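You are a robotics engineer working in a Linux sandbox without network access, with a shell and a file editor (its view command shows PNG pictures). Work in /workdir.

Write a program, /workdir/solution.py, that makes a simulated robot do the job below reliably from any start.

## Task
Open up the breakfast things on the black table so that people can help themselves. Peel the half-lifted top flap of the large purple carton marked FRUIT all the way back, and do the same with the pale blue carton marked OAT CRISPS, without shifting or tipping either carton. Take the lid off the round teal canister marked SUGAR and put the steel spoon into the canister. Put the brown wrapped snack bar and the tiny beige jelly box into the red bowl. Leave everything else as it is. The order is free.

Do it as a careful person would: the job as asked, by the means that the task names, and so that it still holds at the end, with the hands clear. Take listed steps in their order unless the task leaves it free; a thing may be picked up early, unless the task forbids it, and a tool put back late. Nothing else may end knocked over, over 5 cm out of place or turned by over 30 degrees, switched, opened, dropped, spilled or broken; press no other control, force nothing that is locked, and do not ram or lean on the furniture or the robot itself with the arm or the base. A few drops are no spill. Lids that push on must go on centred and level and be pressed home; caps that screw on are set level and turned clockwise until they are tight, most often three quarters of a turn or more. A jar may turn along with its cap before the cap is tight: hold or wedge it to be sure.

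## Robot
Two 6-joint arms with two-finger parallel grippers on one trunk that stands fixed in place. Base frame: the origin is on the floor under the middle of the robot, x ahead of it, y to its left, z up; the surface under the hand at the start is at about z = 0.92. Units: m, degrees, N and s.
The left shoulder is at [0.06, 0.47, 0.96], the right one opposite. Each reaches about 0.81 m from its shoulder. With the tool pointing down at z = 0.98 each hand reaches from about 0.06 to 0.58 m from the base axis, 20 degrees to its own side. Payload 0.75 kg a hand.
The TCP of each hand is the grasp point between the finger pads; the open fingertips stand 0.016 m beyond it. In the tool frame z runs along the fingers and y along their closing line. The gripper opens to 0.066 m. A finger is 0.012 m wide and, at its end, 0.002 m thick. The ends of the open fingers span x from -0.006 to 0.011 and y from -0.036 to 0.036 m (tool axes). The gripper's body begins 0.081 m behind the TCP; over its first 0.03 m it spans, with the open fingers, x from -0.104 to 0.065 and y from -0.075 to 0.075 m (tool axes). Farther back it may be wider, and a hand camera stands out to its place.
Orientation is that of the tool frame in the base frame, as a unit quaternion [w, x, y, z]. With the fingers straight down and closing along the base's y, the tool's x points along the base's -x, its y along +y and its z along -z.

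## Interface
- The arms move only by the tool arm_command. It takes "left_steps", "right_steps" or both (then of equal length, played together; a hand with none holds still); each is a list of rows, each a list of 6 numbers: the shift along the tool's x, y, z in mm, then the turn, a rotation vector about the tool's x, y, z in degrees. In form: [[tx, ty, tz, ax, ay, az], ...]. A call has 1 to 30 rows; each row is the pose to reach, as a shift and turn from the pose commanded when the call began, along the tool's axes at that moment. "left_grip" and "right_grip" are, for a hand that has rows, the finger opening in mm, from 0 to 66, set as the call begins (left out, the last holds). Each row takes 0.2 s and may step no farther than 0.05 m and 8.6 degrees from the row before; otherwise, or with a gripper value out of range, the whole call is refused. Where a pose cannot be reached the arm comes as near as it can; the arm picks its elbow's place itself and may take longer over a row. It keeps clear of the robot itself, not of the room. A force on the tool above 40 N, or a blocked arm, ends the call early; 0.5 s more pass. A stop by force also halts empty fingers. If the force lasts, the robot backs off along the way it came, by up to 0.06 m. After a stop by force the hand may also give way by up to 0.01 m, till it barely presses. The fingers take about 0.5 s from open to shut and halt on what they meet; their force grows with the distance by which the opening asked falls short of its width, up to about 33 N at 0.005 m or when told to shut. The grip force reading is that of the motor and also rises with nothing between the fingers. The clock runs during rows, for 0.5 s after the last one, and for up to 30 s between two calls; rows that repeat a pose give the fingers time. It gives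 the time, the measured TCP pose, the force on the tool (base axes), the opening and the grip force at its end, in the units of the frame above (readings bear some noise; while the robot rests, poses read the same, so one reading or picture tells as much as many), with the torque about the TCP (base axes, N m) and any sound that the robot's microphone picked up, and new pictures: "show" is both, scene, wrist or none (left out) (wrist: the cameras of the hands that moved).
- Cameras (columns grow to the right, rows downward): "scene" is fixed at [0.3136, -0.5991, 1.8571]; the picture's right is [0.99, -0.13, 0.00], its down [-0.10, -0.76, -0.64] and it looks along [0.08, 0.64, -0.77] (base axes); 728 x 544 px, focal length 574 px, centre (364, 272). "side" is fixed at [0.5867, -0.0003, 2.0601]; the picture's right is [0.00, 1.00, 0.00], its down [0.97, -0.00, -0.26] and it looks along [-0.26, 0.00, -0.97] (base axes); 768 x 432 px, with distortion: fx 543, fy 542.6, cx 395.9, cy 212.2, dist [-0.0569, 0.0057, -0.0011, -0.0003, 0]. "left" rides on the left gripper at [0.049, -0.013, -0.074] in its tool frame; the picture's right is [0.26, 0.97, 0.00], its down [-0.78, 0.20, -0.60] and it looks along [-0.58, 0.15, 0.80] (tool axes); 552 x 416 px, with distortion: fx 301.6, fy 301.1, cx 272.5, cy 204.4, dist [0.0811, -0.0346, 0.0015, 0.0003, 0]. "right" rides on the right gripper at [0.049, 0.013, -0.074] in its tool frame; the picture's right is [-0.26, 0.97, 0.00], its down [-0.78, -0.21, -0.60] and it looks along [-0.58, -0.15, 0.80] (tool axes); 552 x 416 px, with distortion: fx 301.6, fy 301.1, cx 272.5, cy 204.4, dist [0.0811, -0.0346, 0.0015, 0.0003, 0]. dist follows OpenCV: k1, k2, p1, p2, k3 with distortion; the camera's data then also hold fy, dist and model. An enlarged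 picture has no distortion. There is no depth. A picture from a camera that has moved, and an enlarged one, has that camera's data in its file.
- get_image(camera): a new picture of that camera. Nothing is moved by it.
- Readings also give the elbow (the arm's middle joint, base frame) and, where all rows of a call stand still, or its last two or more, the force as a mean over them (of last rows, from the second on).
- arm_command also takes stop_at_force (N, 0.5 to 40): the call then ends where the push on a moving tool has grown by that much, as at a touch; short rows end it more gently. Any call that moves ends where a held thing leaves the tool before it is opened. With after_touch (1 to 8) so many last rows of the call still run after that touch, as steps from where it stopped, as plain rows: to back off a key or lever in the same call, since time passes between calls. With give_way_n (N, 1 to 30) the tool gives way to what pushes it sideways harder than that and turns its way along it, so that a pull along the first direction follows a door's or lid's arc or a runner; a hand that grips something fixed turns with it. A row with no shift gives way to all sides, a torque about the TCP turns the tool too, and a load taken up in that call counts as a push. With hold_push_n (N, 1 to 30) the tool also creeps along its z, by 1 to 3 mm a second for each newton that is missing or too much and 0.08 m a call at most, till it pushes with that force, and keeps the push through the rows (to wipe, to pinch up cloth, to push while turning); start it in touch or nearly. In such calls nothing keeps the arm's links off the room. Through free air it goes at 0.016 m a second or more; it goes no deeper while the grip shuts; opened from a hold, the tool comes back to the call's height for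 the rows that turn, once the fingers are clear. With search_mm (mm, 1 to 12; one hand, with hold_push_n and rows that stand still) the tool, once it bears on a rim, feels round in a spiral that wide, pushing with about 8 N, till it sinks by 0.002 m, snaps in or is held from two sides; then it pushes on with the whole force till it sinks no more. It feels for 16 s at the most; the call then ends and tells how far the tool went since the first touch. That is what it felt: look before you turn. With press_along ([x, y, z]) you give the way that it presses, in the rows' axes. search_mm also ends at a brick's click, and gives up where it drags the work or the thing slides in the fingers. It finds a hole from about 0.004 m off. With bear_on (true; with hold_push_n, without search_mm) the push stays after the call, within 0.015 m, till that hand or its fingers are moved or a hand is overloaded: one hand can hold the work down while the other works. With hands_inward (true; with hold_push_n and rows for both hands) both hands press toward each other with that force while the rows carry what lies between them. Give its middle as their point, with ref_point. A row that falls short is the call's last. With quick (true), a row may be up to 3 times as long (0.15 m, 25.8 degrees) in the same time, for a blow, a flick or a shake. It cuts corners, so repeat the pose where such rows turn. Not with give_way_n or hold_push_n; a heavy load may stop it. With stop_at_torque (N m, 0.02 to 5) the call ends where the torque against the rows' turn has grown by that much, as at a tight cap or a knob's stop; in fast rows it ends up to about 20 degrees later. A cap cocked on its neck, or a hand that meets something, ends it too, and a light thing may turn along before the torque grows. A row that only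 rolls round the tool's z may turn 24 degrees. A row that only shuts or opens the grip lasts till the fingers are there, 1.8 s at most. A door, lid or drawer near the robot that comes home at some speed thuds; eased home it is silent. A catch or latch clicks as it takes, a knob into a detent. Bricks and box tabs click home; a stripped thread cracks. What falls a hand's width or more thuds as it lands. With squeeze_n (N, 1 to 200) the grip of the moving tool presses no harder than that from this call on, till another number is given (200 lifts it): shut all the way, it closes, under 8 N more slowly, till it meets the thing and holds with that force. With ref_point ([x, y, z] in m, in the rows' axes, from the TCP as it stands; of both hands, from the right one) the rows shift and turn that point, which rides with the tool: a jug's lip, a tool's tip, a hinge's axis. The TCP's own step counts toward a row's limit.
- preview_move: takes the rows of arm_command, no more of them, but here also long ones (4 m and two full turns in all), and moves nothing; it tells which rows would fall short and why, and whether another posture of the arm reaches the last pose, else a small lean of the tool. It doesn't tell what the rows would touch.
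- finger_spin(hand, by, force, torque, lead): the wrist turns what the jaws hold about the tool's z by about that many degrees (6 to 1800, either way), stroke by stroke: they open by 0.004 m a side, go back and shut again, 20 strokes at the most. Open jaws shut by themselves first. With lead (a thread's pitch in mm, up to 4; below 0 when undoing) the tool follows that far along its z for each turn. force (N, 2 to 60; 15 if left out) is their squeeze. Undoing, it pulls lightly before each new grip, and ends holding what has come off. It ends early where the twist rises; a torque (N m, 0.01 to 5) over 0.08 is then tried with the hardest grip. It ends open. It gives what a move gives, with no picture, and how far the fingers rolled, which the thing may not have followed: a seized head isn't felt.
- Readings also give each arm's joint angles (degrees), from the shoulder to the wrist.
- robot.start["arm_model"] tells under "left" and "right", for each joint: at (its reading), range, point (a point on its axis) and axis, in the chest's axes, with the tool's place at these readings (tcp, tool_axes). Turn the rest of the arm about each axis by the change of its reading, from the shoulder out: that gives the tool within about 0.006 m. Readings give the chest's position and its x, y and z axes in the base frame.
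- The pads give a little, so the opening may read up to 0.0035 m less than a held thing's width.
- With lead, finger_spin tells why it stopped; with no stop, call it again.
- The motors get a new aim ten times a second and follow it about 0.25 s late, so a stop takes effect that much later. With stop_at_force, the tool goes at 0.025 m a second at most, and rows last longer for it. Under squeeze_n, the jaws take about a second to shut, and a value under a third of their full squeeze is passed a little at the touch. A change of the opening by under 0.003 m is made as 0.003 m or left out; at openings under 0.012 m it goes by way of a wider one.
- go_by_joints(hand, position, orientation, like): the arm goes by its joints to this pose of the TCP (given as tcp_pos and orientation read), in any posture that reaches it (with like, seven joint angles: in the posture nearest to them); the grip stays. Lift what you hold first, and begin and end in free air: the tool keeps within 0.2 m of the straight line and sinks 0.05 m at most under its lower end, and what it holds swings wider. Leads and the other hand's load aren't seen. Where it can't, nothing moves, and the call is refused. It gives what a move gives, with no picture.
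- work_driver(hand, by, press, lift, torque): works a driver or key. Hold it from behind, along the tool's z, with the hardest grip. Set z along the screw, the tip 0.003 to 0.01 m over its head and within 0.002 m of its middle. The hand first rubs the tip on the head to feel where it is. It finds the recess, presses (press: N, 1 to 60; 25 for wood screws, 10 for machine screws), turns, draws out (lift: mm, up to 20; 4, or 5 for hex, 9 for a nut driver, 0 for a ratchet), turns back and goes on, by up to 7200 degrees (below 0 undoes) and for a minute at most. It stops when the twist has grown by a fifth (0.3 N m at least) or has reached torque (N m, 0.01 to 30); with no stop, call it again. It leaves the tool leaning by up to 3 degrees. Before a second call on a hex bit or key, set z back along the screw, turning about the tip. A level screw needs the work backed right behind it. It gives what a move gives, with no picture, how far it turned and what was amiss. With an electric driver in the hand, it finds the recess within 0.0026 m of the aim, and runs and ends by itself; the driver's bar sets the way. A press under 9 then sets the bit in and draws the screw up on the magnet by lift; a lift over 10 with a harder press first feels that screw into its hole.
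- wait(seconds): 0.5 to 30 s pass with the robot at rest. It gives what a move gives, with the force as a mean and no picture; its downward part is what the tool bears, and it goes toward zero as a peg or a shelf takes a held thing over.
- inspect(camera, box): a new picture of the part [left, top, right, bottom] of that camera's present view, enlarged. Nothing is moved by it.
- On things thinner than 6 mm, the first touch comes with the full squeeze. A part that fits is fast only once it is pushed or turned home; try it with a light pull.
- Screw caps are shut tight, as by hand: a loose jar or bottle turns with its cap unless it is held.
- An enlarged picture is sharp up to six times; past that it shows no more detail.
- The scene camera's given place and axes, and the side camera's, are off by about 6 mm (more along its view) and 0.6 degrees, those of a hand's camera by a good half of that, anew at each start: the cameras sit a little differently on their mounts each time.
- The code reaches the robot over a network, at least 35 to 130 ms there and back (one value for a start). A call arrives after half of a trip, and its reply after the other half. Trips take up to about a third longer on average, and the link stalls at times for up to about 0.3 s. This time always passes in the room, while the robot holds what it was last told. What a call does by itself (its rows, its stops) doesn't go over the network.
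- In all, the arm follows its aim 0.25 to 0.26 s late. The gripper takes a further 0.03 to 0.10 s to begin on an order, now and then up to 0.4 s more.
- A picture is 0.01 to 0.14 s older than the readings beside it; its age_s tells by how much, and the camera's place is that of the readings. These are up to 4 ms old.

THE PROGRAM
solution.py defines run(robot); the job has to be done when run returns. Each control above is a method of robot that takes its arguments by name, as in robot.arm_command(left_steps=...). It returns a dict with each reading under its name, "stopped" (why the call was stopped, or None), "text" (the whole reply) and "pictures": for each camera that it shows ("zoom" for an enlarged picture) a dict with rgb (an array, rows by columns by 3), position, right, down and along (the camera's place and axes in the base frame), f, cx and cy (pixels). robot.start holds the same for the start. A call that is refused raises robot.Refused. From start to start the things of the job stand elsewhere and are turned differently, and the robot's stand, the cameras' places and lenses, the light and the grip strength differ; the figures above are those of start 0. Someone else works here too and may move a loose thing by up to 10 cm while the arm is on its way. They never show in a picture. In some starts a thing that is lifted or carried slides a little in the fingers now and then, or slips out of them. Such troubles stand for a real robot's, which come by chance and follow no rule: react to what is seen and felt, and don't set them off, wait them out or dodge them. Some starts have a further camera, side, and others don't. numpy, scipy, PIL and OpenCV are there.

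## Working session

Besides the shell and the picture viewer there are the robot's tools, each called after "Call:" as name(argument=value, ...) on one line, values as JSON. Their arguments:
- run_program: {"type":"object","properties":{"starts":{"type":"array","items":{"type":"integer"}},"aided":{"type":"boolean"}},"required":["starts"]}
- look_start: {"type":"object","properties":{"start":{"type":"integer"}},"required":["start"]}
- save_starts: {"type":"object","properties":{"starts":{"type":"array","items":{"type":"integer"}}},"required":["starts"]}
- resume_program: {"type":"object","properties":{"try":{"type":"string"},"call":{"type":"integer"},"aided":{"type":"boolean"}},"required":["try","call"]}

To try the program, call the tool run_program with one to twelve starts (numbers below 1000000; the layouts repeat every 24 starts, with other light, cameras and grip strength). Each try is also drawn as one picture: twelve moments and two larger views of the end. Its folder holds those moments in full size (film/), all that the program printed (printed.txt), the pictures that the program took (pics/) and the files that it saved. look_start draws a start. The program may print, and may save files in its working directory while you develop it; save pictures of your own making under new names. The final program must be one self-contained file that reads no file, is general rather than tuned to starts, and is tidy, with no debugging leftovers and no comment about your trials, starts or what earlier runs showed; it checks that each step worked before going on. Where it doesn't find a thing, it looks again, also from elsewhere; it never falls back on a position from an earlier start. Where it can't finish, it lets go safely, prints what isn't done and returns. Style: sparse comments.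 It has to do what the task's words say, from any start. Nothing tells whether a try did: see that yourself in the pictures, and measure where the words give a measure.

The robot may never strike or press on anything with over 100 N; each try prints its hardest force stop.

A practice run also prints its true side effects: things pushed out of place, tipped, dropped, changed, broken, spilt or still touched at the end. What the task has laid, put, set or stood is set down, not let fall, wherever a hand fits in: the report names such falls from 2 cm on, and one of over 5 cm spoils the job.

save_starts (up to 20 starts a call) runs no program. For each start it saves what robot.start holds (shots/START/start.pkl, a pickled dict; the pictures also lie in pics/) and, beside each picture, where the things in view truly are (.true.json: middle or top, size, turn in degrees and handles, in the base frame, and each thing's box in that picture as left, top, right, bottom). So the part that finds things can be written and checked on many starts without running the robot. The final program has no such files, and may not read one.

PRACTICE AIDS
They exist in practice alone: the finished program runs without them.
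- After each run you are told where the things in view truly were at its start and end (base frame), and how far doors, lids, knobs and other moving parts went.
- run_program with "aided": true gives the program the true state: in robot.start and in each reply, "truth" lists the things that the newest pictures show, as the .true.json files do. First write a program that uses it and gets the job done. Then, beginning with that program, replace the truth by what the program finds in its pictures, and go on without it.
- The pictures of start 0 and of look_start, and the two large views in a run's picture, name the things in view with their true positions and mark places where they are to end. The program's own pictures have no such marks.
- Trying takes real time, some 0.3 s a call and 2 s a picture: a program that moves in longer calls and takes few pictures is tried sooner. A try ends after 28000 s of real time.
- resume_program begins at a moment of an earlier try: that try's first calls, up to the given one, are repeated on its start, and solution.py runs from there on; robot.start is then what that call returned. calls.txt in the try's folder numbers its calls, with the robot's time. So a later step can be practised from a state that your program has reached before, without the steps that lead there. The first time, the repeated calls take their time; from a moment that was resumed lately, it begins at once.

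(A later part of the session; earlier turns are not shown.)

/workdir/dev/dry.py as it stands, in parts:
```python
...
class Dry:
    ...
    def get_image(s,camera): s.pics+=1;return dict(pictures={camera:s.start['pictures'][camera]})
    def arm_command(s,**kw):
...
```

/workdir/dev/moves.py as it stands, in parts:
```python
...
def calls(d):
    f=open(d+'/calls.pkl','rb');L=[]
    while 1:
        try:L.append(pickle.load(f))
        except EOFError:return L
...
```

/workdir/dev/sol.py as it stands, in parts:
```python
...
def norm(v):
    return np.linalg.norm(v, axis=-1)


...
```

```bash
cd /workdir; cat src/c_view.py src/d_find.py; cat dev/rec.py dev/e9.py dev/replay.py dev/tr.py dev/dry.py
```

```text
# ---------------------------------------------------------------- pictures

# Hue range in degrees, saturation range, and least brightness as a multiple of the table's.
COLOURS = {'purple': (245, 300, 0.17, 1, 0.4), 'pale blue': (165, 225, 0.1, 0.38, 1.1),
           'teal': (165, 200, 0.38, 1, 0.5), 'red': (-15, 11, 0.3, 1, 0.6), 'brown': (12, 42, 0.28, 1, 0.6),
           'beige': (12, 55, 0.1, 0.42, 1.5)}


class View:
    """A picture without distortion, with its camera and its colour classes."""

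    def __init__(self, picture):
        self.origin = np.array(picture['position'], float)
        self.axes = np.array([picture['right'], picture['down'], picture['along']], float)
        self.focal = np.array([picture['f'], picture.get('fy', picture['f'])])
        self.centre = np.array([picture['cx'], picture['cy']])
        rgb = np.asarray(picture['rgb'], np.float32)
        self.shape = rgb.shape[:2]
        self.hidden = np.zeros(self.shape, bool)
        if picture.get('dist') is not None:
            k = np.vstack([np.c_[np.diag(self.focal), self.centre], UP])
            maps = cv2.initUndistortRectifyMap(k, np.array(picture['dist'], float), None, k, self.shape[::-1], cv2.CV_32FC1)
            self.hidden = cv2.remap(np.ones(self.shape, np.float32), *maps, cv2.INTER_LINEAR) < 0.99
            rgb = cv2.remap(rgb, *maps, cv2.INTER_LINEAR, borderMode=cv2.BORDER_REPLICATE)
        self.rgb = cv2.GaussianBlur(rgb, (0, 0), 0.7)
        self.tone = np.sqrt(self.rgb)
        self.masks = {}

    def depth(self, points):
        return (points - self.origin) @ self.axes[2]

    def pixel_size(self, point):
        return max(norm(point - self.origin), 0.1) / self.focal[0]

    def project(self, points):
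        q = (points - self.origin) @ self.axes.T
        return np.clip(q[..., :2] / np.maximum(q[..., 2:], 0.01) * self.focal + self.centre, -9000, 9000)

    def on_plane(self, pixel, z):
        ray = np.append((np.asarray(pixel) - self.centre) / self.focal, 1) @ self.axes
        return self.origin + ray * (z - self.origin[2]) / min(ray[2], -1e-3)

    def sample(self, image, pixels, outside=0):
        u, v = (np.atleast_2d(pixels[..., k]).astype(np.float32) for k in (0, 1))
        return cv2.remap(np.asarray(image, np.float32), u, v, cv2.INTER_LINEAR, borderValue=(outside,) * 3)

    def hull(self, points):
        return cv2.convexHull(np.int32(self.project(points) * 16))[:, 0]

    def region(self, points, grow=0.0):
        """Mask of the convex hull of the points, grown by a length in metres."""
        mask = np.zeros(self.shape, np.uint8)
        if self.depth(points).max() > 0.02:
            hull = self.hull(points)
            cv2.fillConvexPoly(mask, hull, 1, shift=4)
            if grow:
                cv2.polylines(mask, [hull], True, 1, int(2 * grow / self.pixel_size(points.mean(0))) + 1, shift=4)
        return mask > 0

    def silhouette(self, thing, grow=0.0):
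        return np.any([self.region(thing.world(shell), grow) for shell in thing.shells()], axis=0)

    def total(self, image, points):
        hull = self.hull(points)
        low = np.clip(hull.min(0) // 16, 0, self.shape[::-1])
        high = np.clip(hull.max(0) // 16 + 2, 0, self.shape[::-1])
        if (high <= low).any() or self.depth(points[0]) < 0.02:
            return 0.0
        mask = np.zeros((high - low)[::-1], np.uint8)
        cv2.fillConvexPoly(mask, np.int32(hull - low * 16), 1, shift=4)
        return float((image[low[1]:high[1], low[0]:high[0]] * mask).sum())

    def hide_balls(self, centres, radii):
        mask = self.hidden.astype(np.uint8)
        for pixel, depth, radius in zip(self.project(centres), self.depth(centres), radii):
            if depth > 0.05:
                cv2.circle(mask, tuple(np.int32(pixel)), int(radius * self.focal[0] / depth), 1, -1)
        self.hidden = mask > 0

    def classify(self):
        """Balance the colours on the table top and sort the pixels into classes."""
        self.table = self.region(block(0.74, 1.1, 0) + [0.62, -0.1, TABLE])
        pixels = self.rgb[self.table & ~self.hidden]
        pixels = pixels[(np.ptp(pixels, axis=1) < 0.25 * pixels.max(1)) & (pixels.max(1) < 125)]
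        grey = np.median(pixels, 0) if len(pixels) > 3000 else np.array([68, 65, 61.0])
        glare = np.clip((self.rgb.max(2, keepdims=True) - 225) / 25, 0, 1)
        gain = grey.mean() / grey * (1 - glare) + glare
        self.balanced = np.float32(self.rgb * gain / np.clip(grey.mean(), 55, 75))
        hue, sat, val = cv2.split(cv2.cvtColor(self.balanced, cv2.COLOR_RGB2HSV))
        for name, (h0, h1, s0, s1, v0) in COLOURS.items():
            self.masks[name] = ((hue - h0) % 360 < h1 - h0) & (sat > s0) & (sat <= s1) & (val > v0)
        self.masks['beige'] |= (sat < 0.2) & (val > 2.4) & ~self.masks['pale blue']
        self.masks['bare'] = (sat * np.minimum(val, 1) < 0.13) & (val < 2.1)

    def contrast(self):
        """How far each pixel departs from its surroundings, where 1 is a clear departure."""
        if 'contrast' not in self.masks:
            shrink = min(1, (self.origin[2] - TABLE) * 1.1 / self.focal[0] / 0.0025)
            small = cv2.resize(np.uint8(np.clip(self.balanced * 60, 0, 255)), None, fx=shrink, fy=shrink, interpolation=cv2.INTER_AREA)
            around = cv2.resize(cv2.medianBlur(small, 23), self.shape[::-1]) / np.float32(60)
            change = np.log((self.balanced + 0.3) / (around + 0.3))
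            light = change.mean(2)
            self.masks['contrast'] = np.maximum(light / 0.2, -light / 0.35) + norm(change - light[..., None]) / 0.12
        return self.masks['contrast']

    def evidence(self, colour):
        """Per pixel: +1 for a thing of this colour, -1 against it."""
        if colour == 'steel':
            return np.minimum(self.contrast(), 1) * 2 - 1
        weight = np.where(self.masks['bare'], -1, -0.3).astype(np.float32)
        if colour in ('purple', 'pale blue'):
            weight[self.masks['beige'] | self.masks['brown']] = 0.3
        if colour == 'pale blue':
            weight[self.masks['purple'] | self.masks['teal']] = -0.6
        if colour == 'beige':
            weight[self.masks['red']] = -1
        weight[self.masks[colour]] = 1
        if colour == 'pale blue':
            weight[~self.table & self.masks[colour]] = 0.2
        return weight

    def edges(self, pixels, normals, reach):
        """The offset along each normal to the clearest edge nearby, and whether there is one."""
        steps = np.arange(-reach - 0.75, reach + 0.8, 0.25)
        lines = pixels[:, None] + normals[:, None] * steps[:, None]
        tangents = normals[:, None, ::-1] * [1, -1]
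        profile = sum(self.sample(self.tone, lines + k * tangents) for k in (-2, 0, 2)) / 3
        slope, steps = norm(profile[:, 6:] - profile[:, :-6]), steps[3:-3]
        k = (np.minimum(slope, 1 + slope / 4) * np.exp(-0.5 * (steps / reach) ** 2)).argmax(1)
        return steps[k], (slope.max(1) > 0.3) & (abs(steps[k]) < reach)

    def contour(self, thing, hidden):
        """Points on the thing's visible outlines, as a mix of its corners, and their normals in the picture."""
        shells = [thing.world(shell) for shell in thing.shells()]
        pieces = shells + [thing.world(detail) for detail in thing.details(thing.local(self.origin))]
        corners = np.vstack(pieces)
        mixes, normals, first = [np.zeros((0, len(corners)))], [np.zeros((0, 2))], 0
        for number, piece in enumerate(pieces):
            first += len(piece)
            if self.depth(piece).min() < 0.02:
                continue
            order = cv2.convexHull(np.float32(self.project(piece)), returnPoints=False)[:, 0] + first - len(piece)
            after = np.roll(order, -1)
            sides = self.project(corners[after]) - self.project(corners[order])
            length = np.r_[0, np.cumsum(norm(sides))]
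            at = np.arange(2, length[-1], max(5, length[-1] / 200))
            k = np.searchsorted(length, at) - 1
            share = (at - length[k]) / norm(sides)[k]
            mix = np.zeros((len(at), len(corners)))
            mix[range(len(at)), order[k]], mix[range(len(at)), after[k]] = 1 - share, share
            normal = sides[k, ::-1] * [1, -1] / norm(sides)[k, None]
            covered = hidden
            if number < len(shells):
                covered = np.any([hidden] + [self.region(other) for other in shells if other is not piece], axis=0)
            if len(at):
                pixels = self.project(mix @ corners)
                free = self.sample(covered, pixels + 3 * normal, 1)[0] + self.sample(hidden, pixels - 3 * normal, 1)[0] < 0.1
                mixes.append(mix[free])
                normals.append(normal[free])
        return np.vstack(mixes), np.vstack(normals)


class Search:
    """Fits the silhouette of one thing to the colours in some views, leaving out their hidden pixels."""

    def __init__(self, thing, views, hidden, within=9.0):
        self.thing, self.views, self.hidden, self.within = thing, views, hidden, within
        self.colour = COLOUR[thing.name]
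        self.weights = [{colour: view.evidence(colour) * ~mask for _, colour, _ in thing.patches()}
                        for view, mask in zip(views, hidden)]
        self.turns = thing.name in ('bar', 'jelly', 'spoon')

    def at(self, x):
        return replace(self.thing, pos=np.array([x[0], x[1], self.thing.pos[2]]), yaw=x[2] if self.turns else self.thing.yaw)

    def allowed(self, pos, margin=0.0):
        return in_work_area(pos, margin) & (norm(pos[..., :2] - self.thing.pos[:2]) < self.within + margin)

    def score(self, x):
        thing = self.at(x)
        return sum(weight * view.total(weights[colour], points) * view.pixel_size(thing.pos) ** 1.5
                   for points, colour, weight in thing.patches() for view, weights in zip(self.views, self.weights))

    def refine(self, pos, yaw, levels=4):
        n = 3 if self.turns else 2
        return climb(self.score, [pos[0], pos[1], yaw][:n], [0.008, 0.008, 0.12][:n], levels)

    def marks(self, thing):
        """For each view: how well the thing fills its silhouette without spilling over, and its share and pixels in sight."""
        patches = [(points, weight) for points, colour, weight in thing.patches() if colour == self.colour]
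        marks = np.zeros((len(self.views), 3))
        for mark, view, weights, hidden in zip(marks, self.views, self.weights, self.hidden):
            inside, core, wider = np.zeros((3, *view.shape), bool)
            area = 0
            for points, weight in patches:
                inside = inside | view.region(points) if weight > 0 else inside & ~view.region(points)
                core |= view.region(points, 0.005)
                wider |= view.region(points, 0.014)
                area += np.sign(weight) * cv2.contourArea(view.hull(points)) / 256
            seen, rim = inside & ~hidden, wider & ~core & ~hidden
            if seen.sum() > 40 and rim.sum() > 10:
                fill = np.clip(weights[self.colour][seen] * 0.8 + 0.4, 0, 1).mean()
                spill = np.clip(weights[self.colour][rim] * 1.4 - 0.4, 0, 1).mean()
                mark[:] = fill - spill, min(1, seen.sum() / max(area, 1)), seen.sum()
        return marks

    def judge(self, x):
        thing = self.at(x)
        quality, share, _ = self.marks(thing).T
        weight = share ** 2 / [view.pixel_size(thing.pos) for view in self.views]
        return replace(thing, quality=quality @ weight / max(weight.sum(), 1e-9), seen=share.max())

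    def blob_seeds(self, view, weight):
        mask = cv2.morphologyEx(np.uint8(weight > 0.9), cv2.MORPH_OPEN, np.ones((2, 2)))
        _, _, stats, middles = cv2.connectedComponentsWithStats(cv2.morphologyEx(mask, cv2.MORPH_CLOSE, np.ones((5, 5))))
        height = (TABLE + self.thing.outline()[:, 2].max()) / 2
        found = []
        for k in 1 + np.argsort(-stats[1:, cv2.CC_STAT_AREA])[:30]:
            pos = view.on_plane(middles[k], height)
            if stats[k, cv2.CC_STAT_AREA] * view.pixel_size(pos) ** 2 > 2.5e-4 and self.allowed(pos, 0.05):
                found.append(pos)
        return [(pos, yaw * DEG) for pos in found[:5] for yaw in ((0, 60, 120) if self.turns else (0,))]

    def spoon_seeds(self, cell=0.002):
        """Matched filter on the table plane: contrast along the spoon and none beside it."""
        plane = table_grid(cell, 0.1) + UP * 0.008
        flat = sum(view.sample(weights[self.colour], view.project(plane)) * (view.depth(plane) > 0.02)
                   for view, weights in zip(self.views, self.weights))
        found = []
        for yaw in np.arange(0, 360, 6) * DEG:
            kernel = np.zeros((121, 121), np.float32)
            for points, _, weight in replace(self.thing, pos=np.zeros(3), yaw=yaw).patches():
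                hull = cv2.convexHull(np.int32((points[:, 1::-1] / cell + 60) * 16))
                kernel += weight * cv2.fillConvexPoly(np.zeros(kernel.shape, np.uint8), hull, 1, shift=4)
            gap = ndimage.distance_transform_edt(kernel == 0)
            beside = (gap > 2) & (gap < 7)
            response = cv2.filter2D(flat, -1, kernel / kernel.sum() - beside / np.float32(beside.sum()))
            response[~self.allowed(plane)] = -9
            k = np.unravel_index(response.argmax(), response.shape)
            found.append((response[k], plane[k], yaw))
        return [seed[1:] for seed in sorted(found, key=lambda seed: -seed[0])[:8]]

    def nearby(self):
        return self.judge(self.refine(self.thing.pos, self.thing.yaw)[0])

    def anywhere(self):
        if self.thing.name == 'spoon':
            seeds = self.spoon_seeds()
        else:
            seeds = [seed for view, weights in zip(self.views, self.weights) for seed in self.blob_seeds(view, weights[self.colour])]
        seeds = sorted(seeds, key=lambda seed: -self.score([*seed[0][:2], seed[1]]))[:24]
        distinct = []
        for x, _ in sorted((self.refine(*seed, 2) for seed in seeds), key=lambda fit: -fit[1]):
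            if self.allowed(x) and all(norm(x[:2] - other[:2]) > 0.03 for other in distinct):
                distinct.append(x)
        fits = [self.judge(self.refine(x, x[-1])[0]) for x in distinct[:4]]
        return max(fits, key=merit, default=replace(self.thing, quality=0, seen=0))


def merit(fit):
    return fit.quality * min(1, fit.seen / 0.7) ** 0.5
import pickle,time,copy as _cp
class Rec:
    """dev wrapper: logs calls, truth, and World state before each study"""
    def __init__(s,robot):
        s._r=robot;s.start=robot.start;s.Refused=robot.Refused;s.f=open('dev.txt','w');s.truth={};s.n=0;s.take(robot.start)
    def take(s,r):
        for t in r.get('truth') or []: s.truth[t['name']]=t
    def say(s,*a): print(*a,file=s.f,flush=True)
    def __getattr__(s,m):
        def call(**kw):
            r=getattr(s._r,m)(**kw);s.n+=1;s.take(r);s.last=r
            with open('calls.pkl','ab') as f: pickle.dump((m,kw,{k:v for k,v in r.items() if k not in('pictures',)}),f)
            if m=='get_image': s.pic=r['pictures'][kw['camera']];s.say('#%d pic %s'%(s.n,kw['camera']))
            elif m=='arm_command':
                h='left' if 'left_steps' in kw else 'right'
                s.say('#%d t%.0f %s rows%d end%s grip%s -> tcp%s F%s op%.4f gf%.0f %s %s'%(s.n,r['time_s'],h[0],len(kw[h+'_steps']),np.round(kw[h+'_steps'][-1],1).tolist(),kw.get(h+'_grip'),np.round(r[h+'_tcp_pos'],4).tolist(),np.round(r[h+'_force']).tolist(),r[h+'_opening'],r[h+'_grasp_force'],r['stopped'] or '',[l for l in r['text'].split('\n') if 'sound' in l or 'heard' in l] or ''))
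            return r
        return call
TN={'fruit':'pastry box flap','oat':'oat cereal box flap','canister':'canister','bowl':'bowl','bar':'snack bar','jelly':'jelly box','spoon':'spoon','lid':'lid'}
def _err(R,W,names):
    out=[]
    for n in names:
        t=W.things.get(n);T=R.truth.get(TN[n])
        if t is None or T is None: out.append(n+'?');continue
        if n in CARTONS:
            c=np.array(T['pivot'])-[t.size[0]/2,0,0];out.append('%s %d,%d/%.0f fl%.0f(%.0f) piv%s'%(n,*np.round((t.pos-c)[:2]*1000),t.yaw/DEG,t.flap/DEG,T['now'],T['pivot']))
        else: out.append('%s %d,%d/%.0f'%(n,*np.round((t.pos[:2]-T['centre'][:2])*1000),wrap(t.yaw/DEG-T['yaw'],360 if n=='spoon' else 180) if t.size else 0))
    return ' | '.join(out)
def _hook():
    snap0,study0,sb0=World.snap,World.study,Setback.__init__
    def snap(W,name):
        v=snap0(W,name);v.raw=(name,{**W.robot.pic},{h:(a.read,a.opening,a.load) for h,a in W.arms.items()});return v
    def study(W,views,names,*a,**k):
        R=W.robot
        state=dict(things={n:vars(t) for n,t in W.things.items()},cov=W.cov,pending=W.pending,aligned=W.aligned,err={n:c.error for n,c in W.cameras.items()},lens={n:c.lens_error for n,c in W.arms.items()})
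        pickle.dump((state,[v.raw for v in views],list(names),R.truth),open('study_%03d.pkl'%R.n,'wb'))
        t0=time.process_time();f=study0(W,views,names,*a,**k)
        R.say('  study%d %s found %s :: %s cpu%.1f'%(R.n,list(names),f,_err(R,W,[n for n in COLOUR if n in names]),time.process_time()-t0));return f
    World.snap,World.study=snap,study
_hook()
def dev(robot):
    R=Rec(robot);pickle.dump(robot.start,open('start.pkl','wb'));return R
def run(robot):
    Job(dev(robot)).run()
from wv import *
import glob
class Fake:
    def get_image(s,camera): return dict(pictures={camera:s.pic})
def rdir(s): return sorted(glob.glob(f'/workdir/runs/*_start{s}'))[-1]
def studies(s): return sorted(int(f[-7:-4]) for f in glob.glob(rdir(s)+'/study_*.pkl'))
def restore(s,n):
    d=rdir(s);r=Fake();r.start=pickle.load(open(d+'/start.pkl','rb'));J=Job(r);W=J.world
    st,raws,names,truth=pickle.load(open(d+'/study_%03d.pkl'%n,'rb'))
    W.things.update({k:Thing(**{a:b for a,b in v.items() if a in Thing.__dataclass_fields__}) for k,v in st['things'].items()});W.cov,W.pending,W.aligned=st['cov'],st['pending'],st['aligned']
    for k,c in W.cameras.items(): c.error=st['err'][k]
    for k,a in W.arms.items(): a.lens_error=st['lens'][k]
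    views=[]
    for name,pic,arms in raws:
        r.pic=pic
        for h,(rd,op,ld) in arms.items(): W.arms[h].read,W.arms[h].opening,W.arms[h].load=rd,op,ld
        views.append(W.snap(name))
    return J,views,names,truth
if __name__=='__main__':
    ims=[];lab=[]
    for a in sys.argv[3:]:
        s,ns=a.split(':') if ':' in a else (a,None)
        for n in ([int(x) for x in ns.split(',')] if ns else studies(s)[1:]):
            J,views,names,truth=restore(s,n);f=J.world.study(views,names)
            for v in views: ims.append(show(v,[J.things[k] for k in names if k in J.things]));lab.append(f'{s}:{n} {f}')
    mont(ims,'view/m.png',int(sys.argv[1]),float(sys.argv[2]),lab)
"""python3 dev/tr.py 016_start0 'jelly' A B : calls A..B with the truth of one thing"""
import sys;sys.path.insert(0,'/workdir/dev')
from moves import *
d='/workdir/runs/'+sys.argv[1];L=calls(d);nm=sys.argv[2];a,b=int(sys.argv[3]),int(sys.argv[4])
f=lambda v,k=1000:','.join('%d'%round(x*k) for x in v)
for i in range(a-1,min(b,len(L))):
    m,kw,r=L[i]
    if m!='arm_command': print(i+1,'pic',kw['camera'][:2]) if kw['camera'] in('left','right') else 0;continue
    h='left' if 'left_steps' in kw else 'right'
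    T=[t for t in r.get('truth') or [] if t['name'].startswith(nm) and (nm.endswith('flap') or 'flap' not in t['name'])]
    t=T[0] if T else None
    tt='' if not t else ('piv %s a%.0f'%(f(t['pivot']),t['now']) if 'pivot' in t else '%s y%d t%d'%(f(t['centre']),t['yaw'],t.get('tilt',0)))
    print(i+1,'n%d'%len(kw[h+'_steps']),f(r[h+'_tcp_pos']),'F'+f(r[h+'_force'],1),('g%.1f/%s>'%(kw[h+'_grip'],kw.get('squeeze_n','')) if h+'_grip' in kw else '')+'o%.1f f%.1f'%(r[h+'_opening']*1000,r[h+'_grasp_force']),'|',tt,'STOP' if r['stopped'] else '')
"""kinematic stand-in: python3 dev/dry.py LAYOUT... runs solution.py with perception stubbed by the truth"""
import sys,os,runpy,tempfile,time,types;sys.path.insert(0,'/workdir/dev')
import numpy as np
from data import shot
from scipy.spatial.transform import Rotation
class Dry:
    class Refused(Exception): pass
    def __init__(s,st,G):
        s.start=st;s.G=G;s.r={k:v for k,v in st.items()};s.n=0;s.pinching=0;s.rows=0;s.pics=0;s.width=lambda h,g:g if g else .02
    def get_image(s,camera): s.pics+=1;return dict(pictures={camera:s.start['pictures'][camera]})
    def arm_command(s,**kw):
        s.n+=1;r=dict(s.r,stopped=None,text='')
        for h in('left','right'):
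            if h+'_steps' not in kw: continue
            rows=np.array(kw[h+'_steps']);assert 1<=len(rows)<=30,len(rows);s.rows+=len(rows)
            P=np.vstack([[0,0,0],rows[:,:3]]);Q=Rotation.from_rotvec(np.vstack([[0,0,0],rows[:,3:]]),degrees=True)
            assert np.linalg.norm(np.diff(P,axis=0),axis=1).max()<=50 and np.degrees((Q[:-1].inv()*Q[1:]).magnitude()).max()<=8.6,'row too long'
            w,*v=r[h+'_orientation'];R=Rotation.from_quat([*v,w]);r[h+'_tcp_pos']=r[h+'_tcp_pos']+R.apply(P[-1])/1000
            q=(R*Q[-1]).as_quat();r[h+'_orientation']=[q[3],*q[:3]]
            if h+'_grip' in kw: r[h+'_opening']=s.width(h,kw[h+'_grip']/1000);r[h+'_grasp_force']=5*(kw[h+'_grip']<26 or (kw[h+'_grip']<52 and s.pinching))
        s.r=r;return r
def load(s,path='/workdir/solution.py'):
    m=types.ModuleType('sol_');sys.modules['sol_']=m;exec(compile(open(path).read(),path,'exec'),m.__dict__);G=m.__dict__
    import wv
    st,th=shot(s);T={n:G['Thing'](**vars(t)) for n,t in wv.true_things(th).items()}
    def study(W,views,names,*a,**k):
        for n in names:
            if n not in W.things and n in T: W.put(T[n])
        return [n for n in names if n in W.things]
    G['World'].study=study;G['World'].streak=lambda *a:1;G['Arm'].find_lens=lambda *a:None
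    def clutter(W,views,radius):
        P=G['table_grid'](.01,.15).reshape(-1,3);b=th['camera power brick']['centre']
        return P,1.*((P[:,0]<b[0]-.335+radius)|(P[:,1]>b[1]+.085-radius)|((P[:,0]>b[0]-.07-radius)&(P[:,1]>b[1]-.03-radius)))
    G['World'].clutter=clutter
    R=Dry(st,G);p0=G['Arm'].pinch
    def pinch(*a): R.pinching=1;p0(*a);R.pinching=0
    G['Arm'].pinch=pinch;G['Arm'].lag=lambda a,way:np.zeros(6)
    return G,R,T
def one(s):
    import io,contextlib,traceback
    G,R,T=load(s);t0=time.time();f=io.StringIO()
    with contextlib.redirect_stdout(f):
        try: G['run'](R)
        except Exception: print(traceback.format_exc()[-700:])
    return 'L%d calls %d rows %d pics %d t%.0f %s'%(s,R.n,R.rows,R.pics,time.time()-t0,f.getvalue().strip())
if __name__=='__main__':
    os.chdir(tempfile.mkdtemp())
    from multiprocessing import Pool
    for o in Pool(2).imap(one,[int(a) for a in sys.argv[1:]] or range(24)): print(o,flush=True)
```

```bash
cd /workdir; ls runs | tr '\n' ' '; cat dev/moves.py; cat > dev/t_jelly.py <<'E'
import sys,glob;sys.path.insert(0,'/workdir/dev')
from moves import *
import re
for d in sorted(glob.glob('/workdir/runs/0*_start*')):
    try: L=calls(d)
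    except Exception as e: continue
    out=[];last=None
    for i,(m,kw,r) in enumerate(L):
        if m!='arm_command': continue
        h='left' if 'left_steps' in kw else 'right'
        T=[t for t in r.get('truth') or [] if t['name']=='jelly box']
        if T: last=T[0]
        if last is None: continue
        if np.linalg.norm(np.array(r[h+'_tcp_pos'])-last['centre'])<.035 and h+'_grip' in kw:
            out.append('%d:%.1f/%s>%.1f(%.1f)%s'%(i+1,kw[h+'_grip'],kw.get('squeeze_n',''),r[h+'_opening']*1000,r[h+'_grasp_force'],'S' if r['stopped'] else ''))
    if out: print(d.split('/')[-1],' '.join(out))
E
python3 dev/t_jelly.py
```

```text
003_start0 004_start0 005_start0 005_start21 005_start7 006_start2 007_start0 007_start14 007_start19 007_start22 007_start5 007_start9 008_start25 008_start27 008_start28 008_start30 008_start32 008_start34 008_start36 008_start39 008_start41 008_start43 008_start45 008_start46 009_start48 009_start69 010_start48 010_start69 011_start48 012_start48 013_start48 014_start0 014_start2 015_start2 016_start0 016_start1 016_start10 016_start3 016_start4 016_start5 017_start10 017_start3 017_start5 017_start6 """print jumps of things in the truth of a run: python3 dev/moves.py RUNDIR..."""
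import pickle,sys,numpy as np
def calls(d):
    f=open(d+'/calls.pkl','rb');L=[]
    while 1:
        try:L.append(pickle.load(f))
        except EOFError:return L
if __name__=='__main__':
  for d in sys.argv[1:]:
    last={};at={}
    for i,(m,kw,r) in enumerate(calls(d)):
        for t in r.get('truth') or []:
            n=t['name'];c=np.array(t['centre'])
            if n in('pastry pack',): continue
            if n in last and np.linalg.norm((c-last[n])[:2])>.012 and abs(c[2]-last[n][2])<.002: print(d[-10:],'#%d..%d'%(at[n],i+1),n,last[n],c,m)
            last[n]=c;at[n]=i+1
014_start0 48:0.0/200>9.8(24.5) 50:66.0/>66.0(0.1)
014_start2 64:0.0/200>12.3(19.1)
015_start2 30:0.0/3>22.4(9.1) 38:0.0/4>23.5(4.3) 39:0.0/5>23.5(4.1) 40:0.0/6>23.5(4.9) 41:0.0/7>22.7(5.8) 42:0.0/8>22.7(6.6) 43:0.0/10>21.8(8.0) 44:0.0/12>19.6(10.2) 45:0.0/14>18.2(11.4) 46:0.0/16>16.5(13.7) 47:0.0/19>16.5(13.9) 48:66.0/200>66.1(0.0)
016_start0 74:33.0/5.25>33.8(0.1) 75:29.9/5.25>29.8(0.0) 76:26.8/5.25>26.4(1.7)S 96:33.0/5.25>32.2(0.1) 97:29.9/5.25>28.3(0.2) 98:26.8/5.25>26.6(0.6) 99:23.7/5.25>23.5(0.1)S 119:33.0/5.25>34.1(0.1) 120:29.9/5.25>30.0(0.0) 121:26.8/5.25>25.9(0.1) 122:23.7/5.25>22.6(1.6) 123:20.6/5.25>19.0(2.9)S 143:33.0/5.25>31.9(0.2) 144:29.9/5.25>31.0(0.0) 145:26.8/5.25>26.9(0.1) 146:23.7/5.25>23.0(0.0) 147:20.6/5.25>21.1(1.8)S 167:33.0/5.25>32.9(0.0) 168:29.9/5.25>30.0(0.1) 169:26.8/5.25>25.9(0.1) 170:23.7/5.25>22.8(0.1) 171:20.6/5.25>20.4(1.6)S 191:33.0/5.25>32.9(0.0) 192:29.9/5.25>30.0(0.1) 193:26.8/5.25>25.9(0.1) 194:23.7/5.25>22.8(0.0) 195:20.6/5.25>20.9(0.9) 196:17.5/5.25>18.5(4.1) 216:34.5/200>34.6(0.1)
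016_start1 83:33.0/5.25>31.9(0.0) 84:29.9/5.25>28.1(0.6) 85:26.8/5.25>26.4(1.4) 86:23.7/5.25>25.3(2.6) 106:41.3/200>41.2(0.0)
016_start10 77:58.0/5.25>57.7(0.4) 78:54.9/5.25>54.9(0.1) 79:51.8/5.25>52.1(0.8) 80:48.7/5.25>49.3(1.9)S 115:41.2/5.25>41.5(0.0) 116:38.1/5.25>38.4(0.0) 117:35.0/5.25>35.7(0.0) 118:31.9/5.25>32.5(0.1) 119:28.8/5.25>30.1(0.0)S 152:58.0/5.25>57.0(0.1) 153:54.9/5.25>53.9(0.6) 154:51.8/5.25>51.5(1.2)S
016_start3 73:33.0/5.25>32.8(0.0) 74:29.9/5.25>29.0(0.2) 75:26.8/5.25>26.5(0.1) 76:23.7/5.25>23.7(1.5)S 97:33.0/5.25>33.6(0.1) 98:29.9/5.25>29.6(0.2) 99:26.8/5.25>25.8(0.5) 100:23.7/5.25>23.7(0.1) 101:20.6/5.25>20.6(0.4)S
016_start4 69:33.0/5.25>32.9(0.5) 70:29.9/5.25>30.0(0.4) 71:26.8/5.25>26.2(1.7) 72:23.7/5.25>24.8(3.3) 90:40.8/200>40.8(0.0)
016_start5 76:33.0/5.25>31.9(0.1) 77:29.9/5.25>28.9(0.4) 78:26.8/5.25>26.7(0.1)S 98:33.0/5.25>34.3(0.0) 99:29.9/5.25>30.2(0.1) 100:26.8/5.25>26.5(0.2) 101:23.7/5.25>23.2(0.1)S 124:33.0/5.25>34.0(0.0) 125:29.9/5.25>30.0(0.0) 126:26.8/5.25>25.9(0.1) 127:23.7/5.25>23.2(1.1) 128:20.6/5.25>21.3(2.9) 146:37.3/200>37.5(0.1)
017_start10 85:53.0/200>53.0(1.2) 86:56.5/200>56.1(0.0) 87:51.7/200>50.8(0.6)S 88:51.7/200>50.8(0.4) 89:48.6/200>48.7(1.6)S 90:48.6/200>48.7(1.4) 91:52.1/200>52.1(0.7) 92:47.4/200>46.5(3.5)S 93:47.4/200>46.5(3.5) 115:62.5/200>62.6(0.1)
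017_start3 82:28.0/200>28.1(1.6) 83:31.5/200>31.1(0.1) 84:26.9/200>25.8(2.2) 85:30.4/200>30.9(0.0) 86:26.1/200>26.5(1.7) 87:29.6/200>29.4(0.2) 88:25.1/200>25.0(3.5)S 89:25.1/200>25.0(3.1)
017_start5 83:28.0/200>28.1(0.8) 84:31.5/200>31.1(0.1) 85:26.5/200>26.7(1.6)S 86:26.5/200>26.7(1.6) 87:30.0/200>29.7(0.0) 88:25.4/200>25.9(0.1)S 89:25.4/200>25.9(0.5) 90:22.3/200>22.7(0.4)S 91:22.3/200>22.7(0.9) 92:25.8/200>25.7(0.0) 93:20.9/200>20.5(2.3)S 94:20.9/200>20.5(2.8)
017_start6 83:28.0/200>28.0(0.6) 84:31.5/200>31.9(0.0) 85:26.4/200>26.3(1.9)S 86:26.4/200>26.3(1.5) 87:29.9/200>29.4(0.2) 88:25.2/200>23.8(5.5)S 89:25.2/200>23.8(5.4) 108:39.8/200>39.8(0.1)
```

```bash
cd /workdir; python3 - <<'E'
import sys;sys.path.insert(0,'dev')
from moves import *
L=calls('runs/017_start5')
for i in (80,81,82,84,87,89,92,93,95,96,100,110):
    m,kw,r=L[i]
    print(i+1,m,{k:(v if 'steps' not in k else np.round(v,2).tolist()) for k,v in kw.items()} if i<86 else '')
    print([t for t in r.get('truth') or [] if 'jelly' in t['name']])
    if i in(84,87,82): print(r['text'])
E
ls runs/017_start5 | grep -v study; cat runs/017_start5/printed.txt
```

```text
81 arm_command {'right_steps': [[0.29, -0.1, 0.59, 0.09, -0.04, 0.02], [0.47, -0.34, 2.62, 0.11, -0.0, 0.04], [0.66, -0.59, 4.65, 0.14, 0.04, 0.06], [0.66, -0.59, 4.65, 0.14, 0.04, 0.06]]}
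[{'name': 'jelly box', 'centre': [0.388, -0.404, 0.945], 'size': [0.054, 0.029, 0.05], 'yaw': 47.0, 'tilt': 0, 'foot_top_z': [0.92, 0.97]}]
82 arm_command {'right_steps': [[-0.19, 0.37, 0.55, 0.01, -0.12, 0.1], [0.04, 0.3, 2.64, 0.07, -0.03, 0.13], [0.27, 0.23, 4.74, 0.12, 0.06, 0.16], [0.27, 0.23, 4.74, 0.12, 0.06, 0.16]]}
[{'name': 'jelly box', 'centre': [0.388, -0.404, 0.945], 'size': [0.054, 0.029, 0.05], 'yaw': 47.0, 'tilt': 0, 'foot_top_z': [0.92, 0.97]}]
83 arm_command {'squeeze_n': 200, 'right_steps': [[0.0, 0.0, 0.0, 0.0, 0.0, 0.0], [0.0, 0.0, 0.0, 0.0, 0.0, 0.0], [0.0, 0.0, 0.0, 0.0, 0.0, 0.0], [0.0, 0.0, 0.0, 0.0, 0.0, 0.0], [0.0, 0.0, 0.0, 0.0, 0.0, 0.0]], 'right_grip': 28.0}
[{'name': 'jelly box', 'centre': [0.389, -0.405, 0.945], 'size': [0.054, 0.029, 0.05], 'yaw': 47.0, 'tilt': 0, 'foot_top_z': [0.92, 0.97]}]
time_s: 102.7
left_tcp_pos: [0.2945, 0.4714, 1.1583]
left_orientation: [-0.003, -0.002, 1.0, -0.004]
left_force: [1.0, -0.4, 0.9]
left_mean force: [0.93, 0.24, 0.06]
left_torque: [0.02, -0.02, 0.01]
left_opening: 0.0659
left_grasp_force: 0.1
left_joint angles: [-0.8, -20.4, 0.0, 91.7, 0.5, 109.1, -0.5]
left_elbow: [0.0111, 0.469, 1.2618]
right_tcp_pos: [0.388, -0.4037, 0.9664]
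right_orientation: [0.037, -0.389, 0.92, 0.006]
right_force: [1.8, -0.4, 6.8]
right_mean force: [2.82, -0.5, 6.31]
right_torque: [-0.08, 0.32, 0.01]
right_opening: 0.0281
right_grasp_force: 0.8
right_joint angles: [10.5, -4.2, 0.0, 113.3, 1.7, 67.0, -36.1]
right_elbow: [0.0969, -0.463, 1.264]
right joints allow a turn about the tool's z of: [210.0, -140.0]
chest position: [0.0001, -0.0001, 0.9598]
chest axes: [[1.0, 0.0, 0.0], [0.0, 1.0, 0.0], [0.0, 0.0, 1.0]]
85 arm_command {'squeeze_n': 200, 'right_steps': [[0.0, 0.0, 0.0, 0.0, 0.0, 0.0], [0.0, 0.0, 0.0, 0.0, 0.0, 0.0], [0.0, 0.0, 0.0, 0.0, 0.0, 0.0], [0.0, 0.0, 0.0, 0.0, 0.0, 0.0], [0.0, 0.0, 0.0, 0.0, 0.0, 0.0]], 'right_grip': 26.5}
[{'name': 'jelly box', 'centre': [0.389, -0.405, 0.945], 'size': [0.054, 0.029, 0.05], 'yaw': 47.0, 'tilt': 0, 'foot_top_z': [0.92, 0.97]}]
time_s: 106.2
left_tcp_pos: [0.2945, 0.4714, 1.1583]
left_orientation: [-0.003, -0.002, 1.0, -0.004]
left_force: [2.0, 1.1, 3.2]
left_mean force: [0.52, 0.01, 0.21]
left_torque: [0.0, 0.16, -0.03]
left_opening: 0.0659
left_grasp_force: 0.0
left_joint angles: [-0.8, -20.4, 0.0, 91.7, 0.5, 109.1, -0.5]
left_elbow: [0.0111, 0.469, 1.2618]
right_tcp_pos: [0.3882, -0.4037, 0.9657]
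right_orientation: [0.038, -0.389, 0.92, 0.006]
right_force: [0.6, 0.4, 2.1]
right_mean force: [1.75, 0.42, 6.89]
right_torque: [-0.12, 0.11, -0.02]
right_opening: 0.0267
right_grasp_force: 1.6
right_joint angles: [10.5, -4.2, 0.0, 113.4, 1.7, 66.7, -36.1]
right_elbow: [0.0969, -0.463, 1.264]
right joints allow a turn about the tool's z of: [210.0, -140.0]
chest position: [0.0001, -0.0001, 0.9598]
chest axes: [[1.0, 0.0, 0.0], [0.0, 1.0, 0.0], [0.0, 0.0, 1.0]]
stopped in row 4 (right hand): the held thing left the tool; the commanded pose is now the measured one
88 arm_command 
[{'name': 'jelly box', 'centre': [0.389, -0.405, 0.945], 'size': [0.054, 0.029, 0.05], 'yaw': 47.0, 'tilt': 0, 'foot_top_z': [0.92, 0.97]}]
time_s: 110.7
left_tcp_pos: [0.2944, 0.4714, 1.1581]
left_orientation: [-0.003, -0.001, 1.0, -0.004]
left_force: [1.4, 0.8, 2.1]
left_mean force: [1.4, 0.49, 2.09]
left_torque: [0.0, 0.16, -0.08]
left_opening: 0.0659
left_grasp_force: 0.1
left_joint angles: [-0.8, -20.4, 0.0, 91.8, 0.5, 109.0, -0.5]
left_elbow: [0.0111, 0.469, 1.2618]
right_tcp_pos: [0.3882, -0.4034, 0.9657]
right_orientation: [0.038, -0.389, 0.92, 0.007]
right_force: [-0.2, 0.6, 1.1]
right_mean force: [0.64, -0.05, 1.68]
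right_torque: [-0.13, 0.08, 0.04]
right_opening: 0.0259
right_grasp_force: 0.1
right_joint angles: [10.5, -4.2, 0.0, 113.4, 1.8, 66.7, -36.1]
right_elbow: [0.0969, -0.463, 1.264]
right joints allow a turn about the tool's z of: [210.0, -140.0]
chest position: [0.0001, -0.0001, 0.9598]
chest axes: [[1.0, 0.0, 0.0], [0.0, 1.0, 0.0], [0.0, 0.0, 1.0]]
stopped in row 2 (right hand): the held thing left the tool; the commanded pose is now the measured one
90 arm_command 
[{'name': 'jelly box', 'centre': [0.39, -0.405, 0.945], 'size': [0.054, 0.029, 0.05], 'yaw': 47.0, 'tilt': 0, 'foot_top_z': [0.92, 0.97]}]
93 arm_command 
[{'name': 'jelly box', 'centre': [0.39, -0.405, 0.945], 'size': [0.054, 0.029, 0.05], 'yaw': 47.0, 'tilt': 0, 'foot_top_z': [0.92, 0.97]}]
94 arm_command 
[{'name': 'jelly box', 'centre': [0.39, -0.405, 0.945], 'size': [0.054, 0.029, 0.05], 'yaw': 47.0, 'tilt': 0, 'foot_top_z': [0.92, 0.97]}]
96 arm_command 
[{'name': 'jelly box', 'centre': [0.389, -0.405, 1.018], 'size': [0.054, 0.029, 0.05], 'yaw': 47.0, 'tilt': 0, 'foot_top_z': [0.993, 1.043]}]
97 arm_command 
[{'name': 'jelly box', 'centre': [0.38, -0.178, 1.028], 'size': [0.054, 0.029, 0.05], 'yaw': 43.0, 'tilt': 0, 'foot_top_z': [1.003, 1.054]}]
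101 arm_command 
[{'name': 'jelly box', 'centre': [0.381, -0.176, 1.02], 'size': [0.054, 0.029, 0.05], 'yaw': 43.0, 'tilt': 1, 'foot_top_z': [0.995, 1.046]}]
111 arm_command 
[{'name': 'jelly box', 'centre': [0.381, -0.176, 0.974], 'size': [0.054, 0.029, 0.05], 'yaw': 43.0, 'tilt': 1, 'foot_top_z': [0.949, 1.0]}]
calls.pkl
calls.txt
dev.txt
film
film.png
pics
printed.txt
solution.py
start.pkl
Setback: the canister is not in view
Setback: the canister is not in view
Setback: the canister is not in view
Setback: the canister is not in view
Setback: the canister is not in view
Setback: the canister is not in view
All done.
```

```bash
cd /workdir; cat > solution.py <<'E'
Z=[0,0,0,0,0,0]
def run(robot):
    def g(o,f,n=6):
        r=robot.arm_command(right_steps=[Z]*n,right_grip=o,squeeze_n=f)
        return r
    def s(r): return '%.1f(%.1f)%s t%.1f'%(r['right_opening']*1000,r['right_grasp_force'],'S' if r['stopped'] else '',r['time_s'])
    for f in (1,1,1,2,2,2,3,3,3):
        a=g(33,200,3);b=g(0,f,1);c=robot.arm_command(right_steps=[Z]*5);d=robot.arm_command(right_steps=[Z]*5)
        print(f,s(a),'|',s(b),'|',s(c),'|',s(d))
    g(57,200)
E
```

```text
(no output)
```

Call:
resume_program(try="017_start5", call=82, aided=true)

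```text
start 5: the program ran to its end; ended at 157 s after 37 calls; force stops 0; side effects: pastry box flap was not taken as far as it goes; oat box flap was not taken as far as it goes; picture: runs/018_start5/film.png
truly, at the start (base frame, m): pastry box flap middle [0.552, 0.049, 1.13], turned to 39.6 degrees (shut 0.0, open 170.0); oat cereal box flap middle [0.552, -0.201, 1.135], turned to 39.8 degrees (shut 0.0, open 170.0); canister middle [0.43, 0.032, 0.987], turned -65.0 degrees; spoon middle [0.413, 0.188, 0.929], turned -171.0 degrees; snack bar middle [0.366, -0.323, 0.931], turned -177.0 degrees; bowl middle [0.406, -0.2, 0.946], turned -180.0 degrees; jelly box middle [0.388, -0.404, 0.945], turned 47.0 degrees; raisin box middle [0.347, -0.688, 0.987], turned 0.0 degrees; can of soup middle [0.478, -0.69, 0.975], turned -70.0 degrees; sponge middle [0.57, -0.395, 0.936]; shortbread box middle [0.583, -0.575, 0.957], turned -87.0 degrees; camera power brick middle [0.595, 0.485, 0.935], turned -90.0 degrees; rice cake box middle [0.365, -0.816, 1.005], turned -96.0 degrees; oat cereal box middle [0.55, -0.201, 1.019], turned -90.0 degrees; right table drawer middle [0.425, -0.48, 0.781], slid to 0.0 (shut 0.0, open 0.33); camera mains cord middle [0.416, 0.574, 0.761]
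truly, at the end (base frame, m): pastry box flap middle [0.552, 0.049, 1.13], turned to 39.6 degrees (shut 0.0, open 170.0); oat cereal box flap middle [0.552, -0.201, 1.135], turned to 39.8 degrees (shut 0.0, open 170.0); canister middle [0.43, 0.032, 0.987], turned -65.0 degrees; spoon middle [0.413, 0.188, 0.929], turned -171.0 degrees; snack bar middle [0.404, -0.202, 0.96], turned -141.0 degrees; bowl middle [0.406, -0.2, 0.946], turned -179.0 degrees; jelly box middle [0.389, -0.404, 0.945], turned 47.0 degrees; sponge middle [0.57, -0.395, 0.936]; right table drawer middle [0.425, -0.48, 0.781], slid to 0.0 (shut 0.0, open 0.33); shortbread box middle [0.583, -0.575, 0.957], turned -87.0 degrees; oat cereal box middle [0.55, -0.201, 1.019], turned -90.0 degrees; raisin box middle [0.347, -0.688, 0.987], turned 0.0 degrees; can of soup middle [0.478, -0.69, 0.975], turned -70.0 degrees; camera power brick middle [0.595, 0.485, 0.935], turned -90.0 degrees; rice cake box middle [0.365, -0.816, 1.005], turned -96.0 degrees; can of tuna middle [0.8, -0.431, 0.939], turned -90.0 degrees
truly, parts that move: pastry box flap turns from 0 (shut) to 170 (open) degrees: 39.6 at the start, 39.6 to 39.6 on the way, 39.6 at the end; oat cereal box flap turns from 0 (shut) to 170 (open) degrees: 39.8 at the start, 39.8 to 39.8 on the way, 39.8 at the end; right table drawer slides from 0 (shut) to 330 (open) mm: 0 at the start, 0 to 0 on the way, 0 at the end; left table drawer slides from 0 (shut) to 330 (open) mm: 0 at the start, 0 to 0 on the way, 0 at the end
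1 32.7(0.1) t102.3 | 26.7(1.5) t103.6 | 26.7(1.8) t105.2 | 26.7(1.6) t106.8
1 32.7(0.0) t108.3 | 26.2(3.2) t109.3 | 25.7(1.9) t111.0 | 25.7(2.7) t112.6
1 32.7(0.0) t114.0 | 26.7(1.9) t115.0 | 26.5(1.6) t116.7 | 26.5(1.1) t118.3
2 33.5(0.1) t119.8 | 27.0(1.4) t121.0 | 27.0(1.2) t122.6 | 27.0(1.8) t124.2
2 32.9(0.1) t125.7 | 24.6(5.6) t127.5 | 24.6(4.2) t129.1 | 24.6(4.1) t130.7
2 32.4(0.0) t132.0 | 26.5(1.4) t133.2 | 26.5(2.1) t134.8 | 26.5(1.5) t136.4
3 33.5(0.2) t137.9 | 26.2(3.0) t138.9 | 26.2(2.2) t140.6 | 26.2(1.8) t142.2
3 33.2(0.0) t143.6 | 23.5(7.5) t145.5 | 24.3(4.1) t147.1 | 24.3(3.7) t148.8
3 33.2(0.1) t150.2 | 25.4(6.1) t151.5 | 24.3(3.7) t153.1 | 24.3(3.9) t154.7
```

```bash
cd /workdir; cat > solution.py <<'E'
Z=[0,0,0,0,0,0]
def run(robot):
    def g(o,f,n=6):
        r=robot.arm_command(right_steps=[Z]*n,right_grip=o,squeeze_n=f)
        return r
    def s(r): return '%.1f(%.1f)%s t%.1f'%(r['right_opening']*1000,r['right_grasp_force'],'S' if r['stopped'] else '',r['time_s'])
    for o,f,f2 in [(57,1,2),(57,1,2),(57,1,3),(57,1,3),(57,1,3),(35,1,3),(35,1,3),(35,1,3),(35,1,4),(35,1,4),(35,1,2.5),(35,1,2.5)]:
        a=g(o,200,3);b=g(0,f,5);c=g(0,f2,5);d=robot.arm_command(right_steps=[Z]*5)
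        print(f,f2,s(a),'|',s(b),'|',s(c),'|',s(d))
    g(35,200);g(0,1,5)
    for z in (-20,-30,30,22):
        r=robot.arm_command(right_steps=[[0,0,z*k/3,0,0,0] for k in(1,2,3,3)]);r=robot.get_image(camera='right')
        print(s(r) if 'stopped' in r else '',[(t['centre'],t['tilt']) for t in r['truth'] if 'jelly' in t['name']])
    g(57,200)
E
```

```text
(no output)
```

Call:
resume_program(try="017_start5", call=82, aided=true)

```text
start 5: the program crashed; ended at 198 s after 52 calls; force stops 0; side effects: jelly box is still touched; pastry box flap was not taken as far as it goes; oat box flap was not taken as far as it goes; picture: runs/019_start5/film.png
truly, at the start (base frame, m): pastry box flap middle [0.552, 0.049, 1.13], turned to 39.6 degrees (shut 0.0, open 170.0); oat cereal box flap middle [0.552, -0.201, 1.135], turned to 39.8 degrees (shut 0.0, open 170.0); canister middle [0.43, 0.032, 0.987], turned -65.0 degrees; spoon middle [0.413, 0.188, 0.929], turned -171.0 degrees; snack bar middle [0.366, -0.323, 0.931], turned -177.0 degrees; bowl middle [0.406, -0.2, 0.946], turned -180.0 degrees; jelly box middle [0.388, -0.404, 0.945], turned 47.0 degrees; raisin box middle [0.347, -0.688, 0.987], turned 0.0 degrees; can of soup middle [0.478, -0.69, 0.975], turned -70.0 degrees; sponge middle [0.57, -0.395, 0.936]; shortbread box middle [0.583, -0.575, 0.957], turned -87.0 degrees; camera power brick middle [0.595, 0.485, 0.935], turned -90.0 degrees; rice cake box middle [0.365, -0.816, 1.005], turned -96.0 degrees; oat cereal box middle [0.55, -0.201, 1.019], turned -90.0 degrees; right table drawer middle [0.425, -0.48, 0.781], slid to 0.0 (shut 0.0, open 0.33); camera mains cord middle [0.416, 0.574, 0.761]
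truly, at the end (base frame, m): pastry box flap middle [0.552, 0.049, 1.13], turned to 39.6 degrees (shut 0.0, open 170.0); oat cereal box flap middle [0.552, -0.201, 1.135], turned to 39.8 degrees (shut 0.0, open 170.0); canister middle [0.43, 0.032, 0.987], turned -65.0 degrees; spoon middle [0.413, 0.188, 0.929], turned -171.0 degrees; snack bar middle [0.404, -0.202, 0.96], turned -141.0 degrees; bowl middle [0.406, -0.2, 0.946], turned -179.0 degrees; jelly box middle [0.385, -0.406, 0.957], turned 47.0 degrees; sponge middle [0.57, -0.395, 0.936]; right table drawer middle [0.425, -0.48, 0.781], slid to 0.0 (shut 0.0, open 0.33); shortbread box middle [0.583, -0.575, 0.957], turned -87.0 degrees; oat cereal box middle [0.55, -0.201, 1.019], turned -90.0 degrees; raisin box middle [0.347, -0.688, 0.987], turned 0.0 degrees; can of soup middle [0.478, -0.69, 0.975], turned -70.0 degrees; camera power brick middle [0.595, 0.485, 0.935], turned -90.0 degrees; rice cake box middle [0.365, -0.816, 1.005], turned -96.0 degrees; can of tuna middle [0.8, -0.431, 0.939], turned -90.0 degrees
truly, parts that move: pastry box flap turns from 0 (shut) to 170 (open) degrees: 39.6 at the start, 39.6 to 39.6 on the way, 39.6 at the end; oat cereal box flap turns from 0 (shut) to 170 (open) degrees: 39.8 at the start, 39.8 to 39.8 on the way, 39.8 at the end; right table drawer slides from 0 (shut) to 330 (open) mm: 0 at the start, 0 to 0 on the way, 0 at the end
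1 2 56.7(0.1) t102.1 | 26.7(1.0) t105.8 | 26.7(1.3) t107.4 | 26.7(1.8) t109.0
1 2 56.7(0.0) t110.5 | 26.5(1.3) t113.9 | 26.5(1.2) t115.5 | 26.5(1.9) t117.2
1 3 57.5(0.0) t118.6 | 27.0(0.8) t122.3 | 26.5(2.0) t123.9 | 26.5(2.0) t125.6
1 3 57.5(0.0) t127.0 | 27.0(0.8) t130.7 | 24.3(3.5) t132.8 | 24.3(4.3) t134.5
1 3 57.5(0.0) t135.9 | 27.0(1.2) t139.5 | 24.0(4.9) t141.6 | 24.0(4.9) t143.3
1 3 35.1(0.1) t144.7 | 28.4(0.5) t146.7 | 24.0(3.8) t148.9 | 24.0(4.2) t150.5
1 3 35.1(0.1) t151.9 | 26.5(1.6) t154.2 | 25.9(1.6) t155.8 | 25.9(1.7) t157.4
1 3 35.1(0.0) t158.8 | 24.0(4.0) t161.4 | 24.3(3.7) t163.0 | 24.3(3.5) t164.6
1 4 35.4(0.0) t165.9 | 25.9(2.0) t168.1 | 25.1(2.5) t169.8 | 25.1(2.0) t171.4
1 4 35.1(0.0) t172.8 | 28.4(0.7) t174.9 | 24.6(3.5) t176.5 | 24.6(2.7) t178.1
1 2.5 34.6(0.1) t179.6 | 28.1(1.5) t181.6 | 24.0(4.5) t183.8 | 24.0(3.7) t185.4
1 2.5 35.1(0.1) t186.8 | 25.9(1.5) t189.0 | 25.9(1.7) t190.6 | 25.9(1.7) t192.3
Traceback (most recent call last):
  File "solution.py", line 13, in run
    print(s(r) if 'stopped' in r else '',[(t['centre'],t['tilt']) for t in r['truth'] if 'jelly' in t['name']])
          ~^^^
  File "solution.py", line 6, in s
    def s(r): return '%.1f(%.1f)%s t%.1f'%(r['right_opening']*1000,r['right_grasp_force'],'S' if r['stopped'] else '',r['time_s'])
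                                           ~^^^^^^^^^^^^^^^^^
KeyError: 'right_opening'
```

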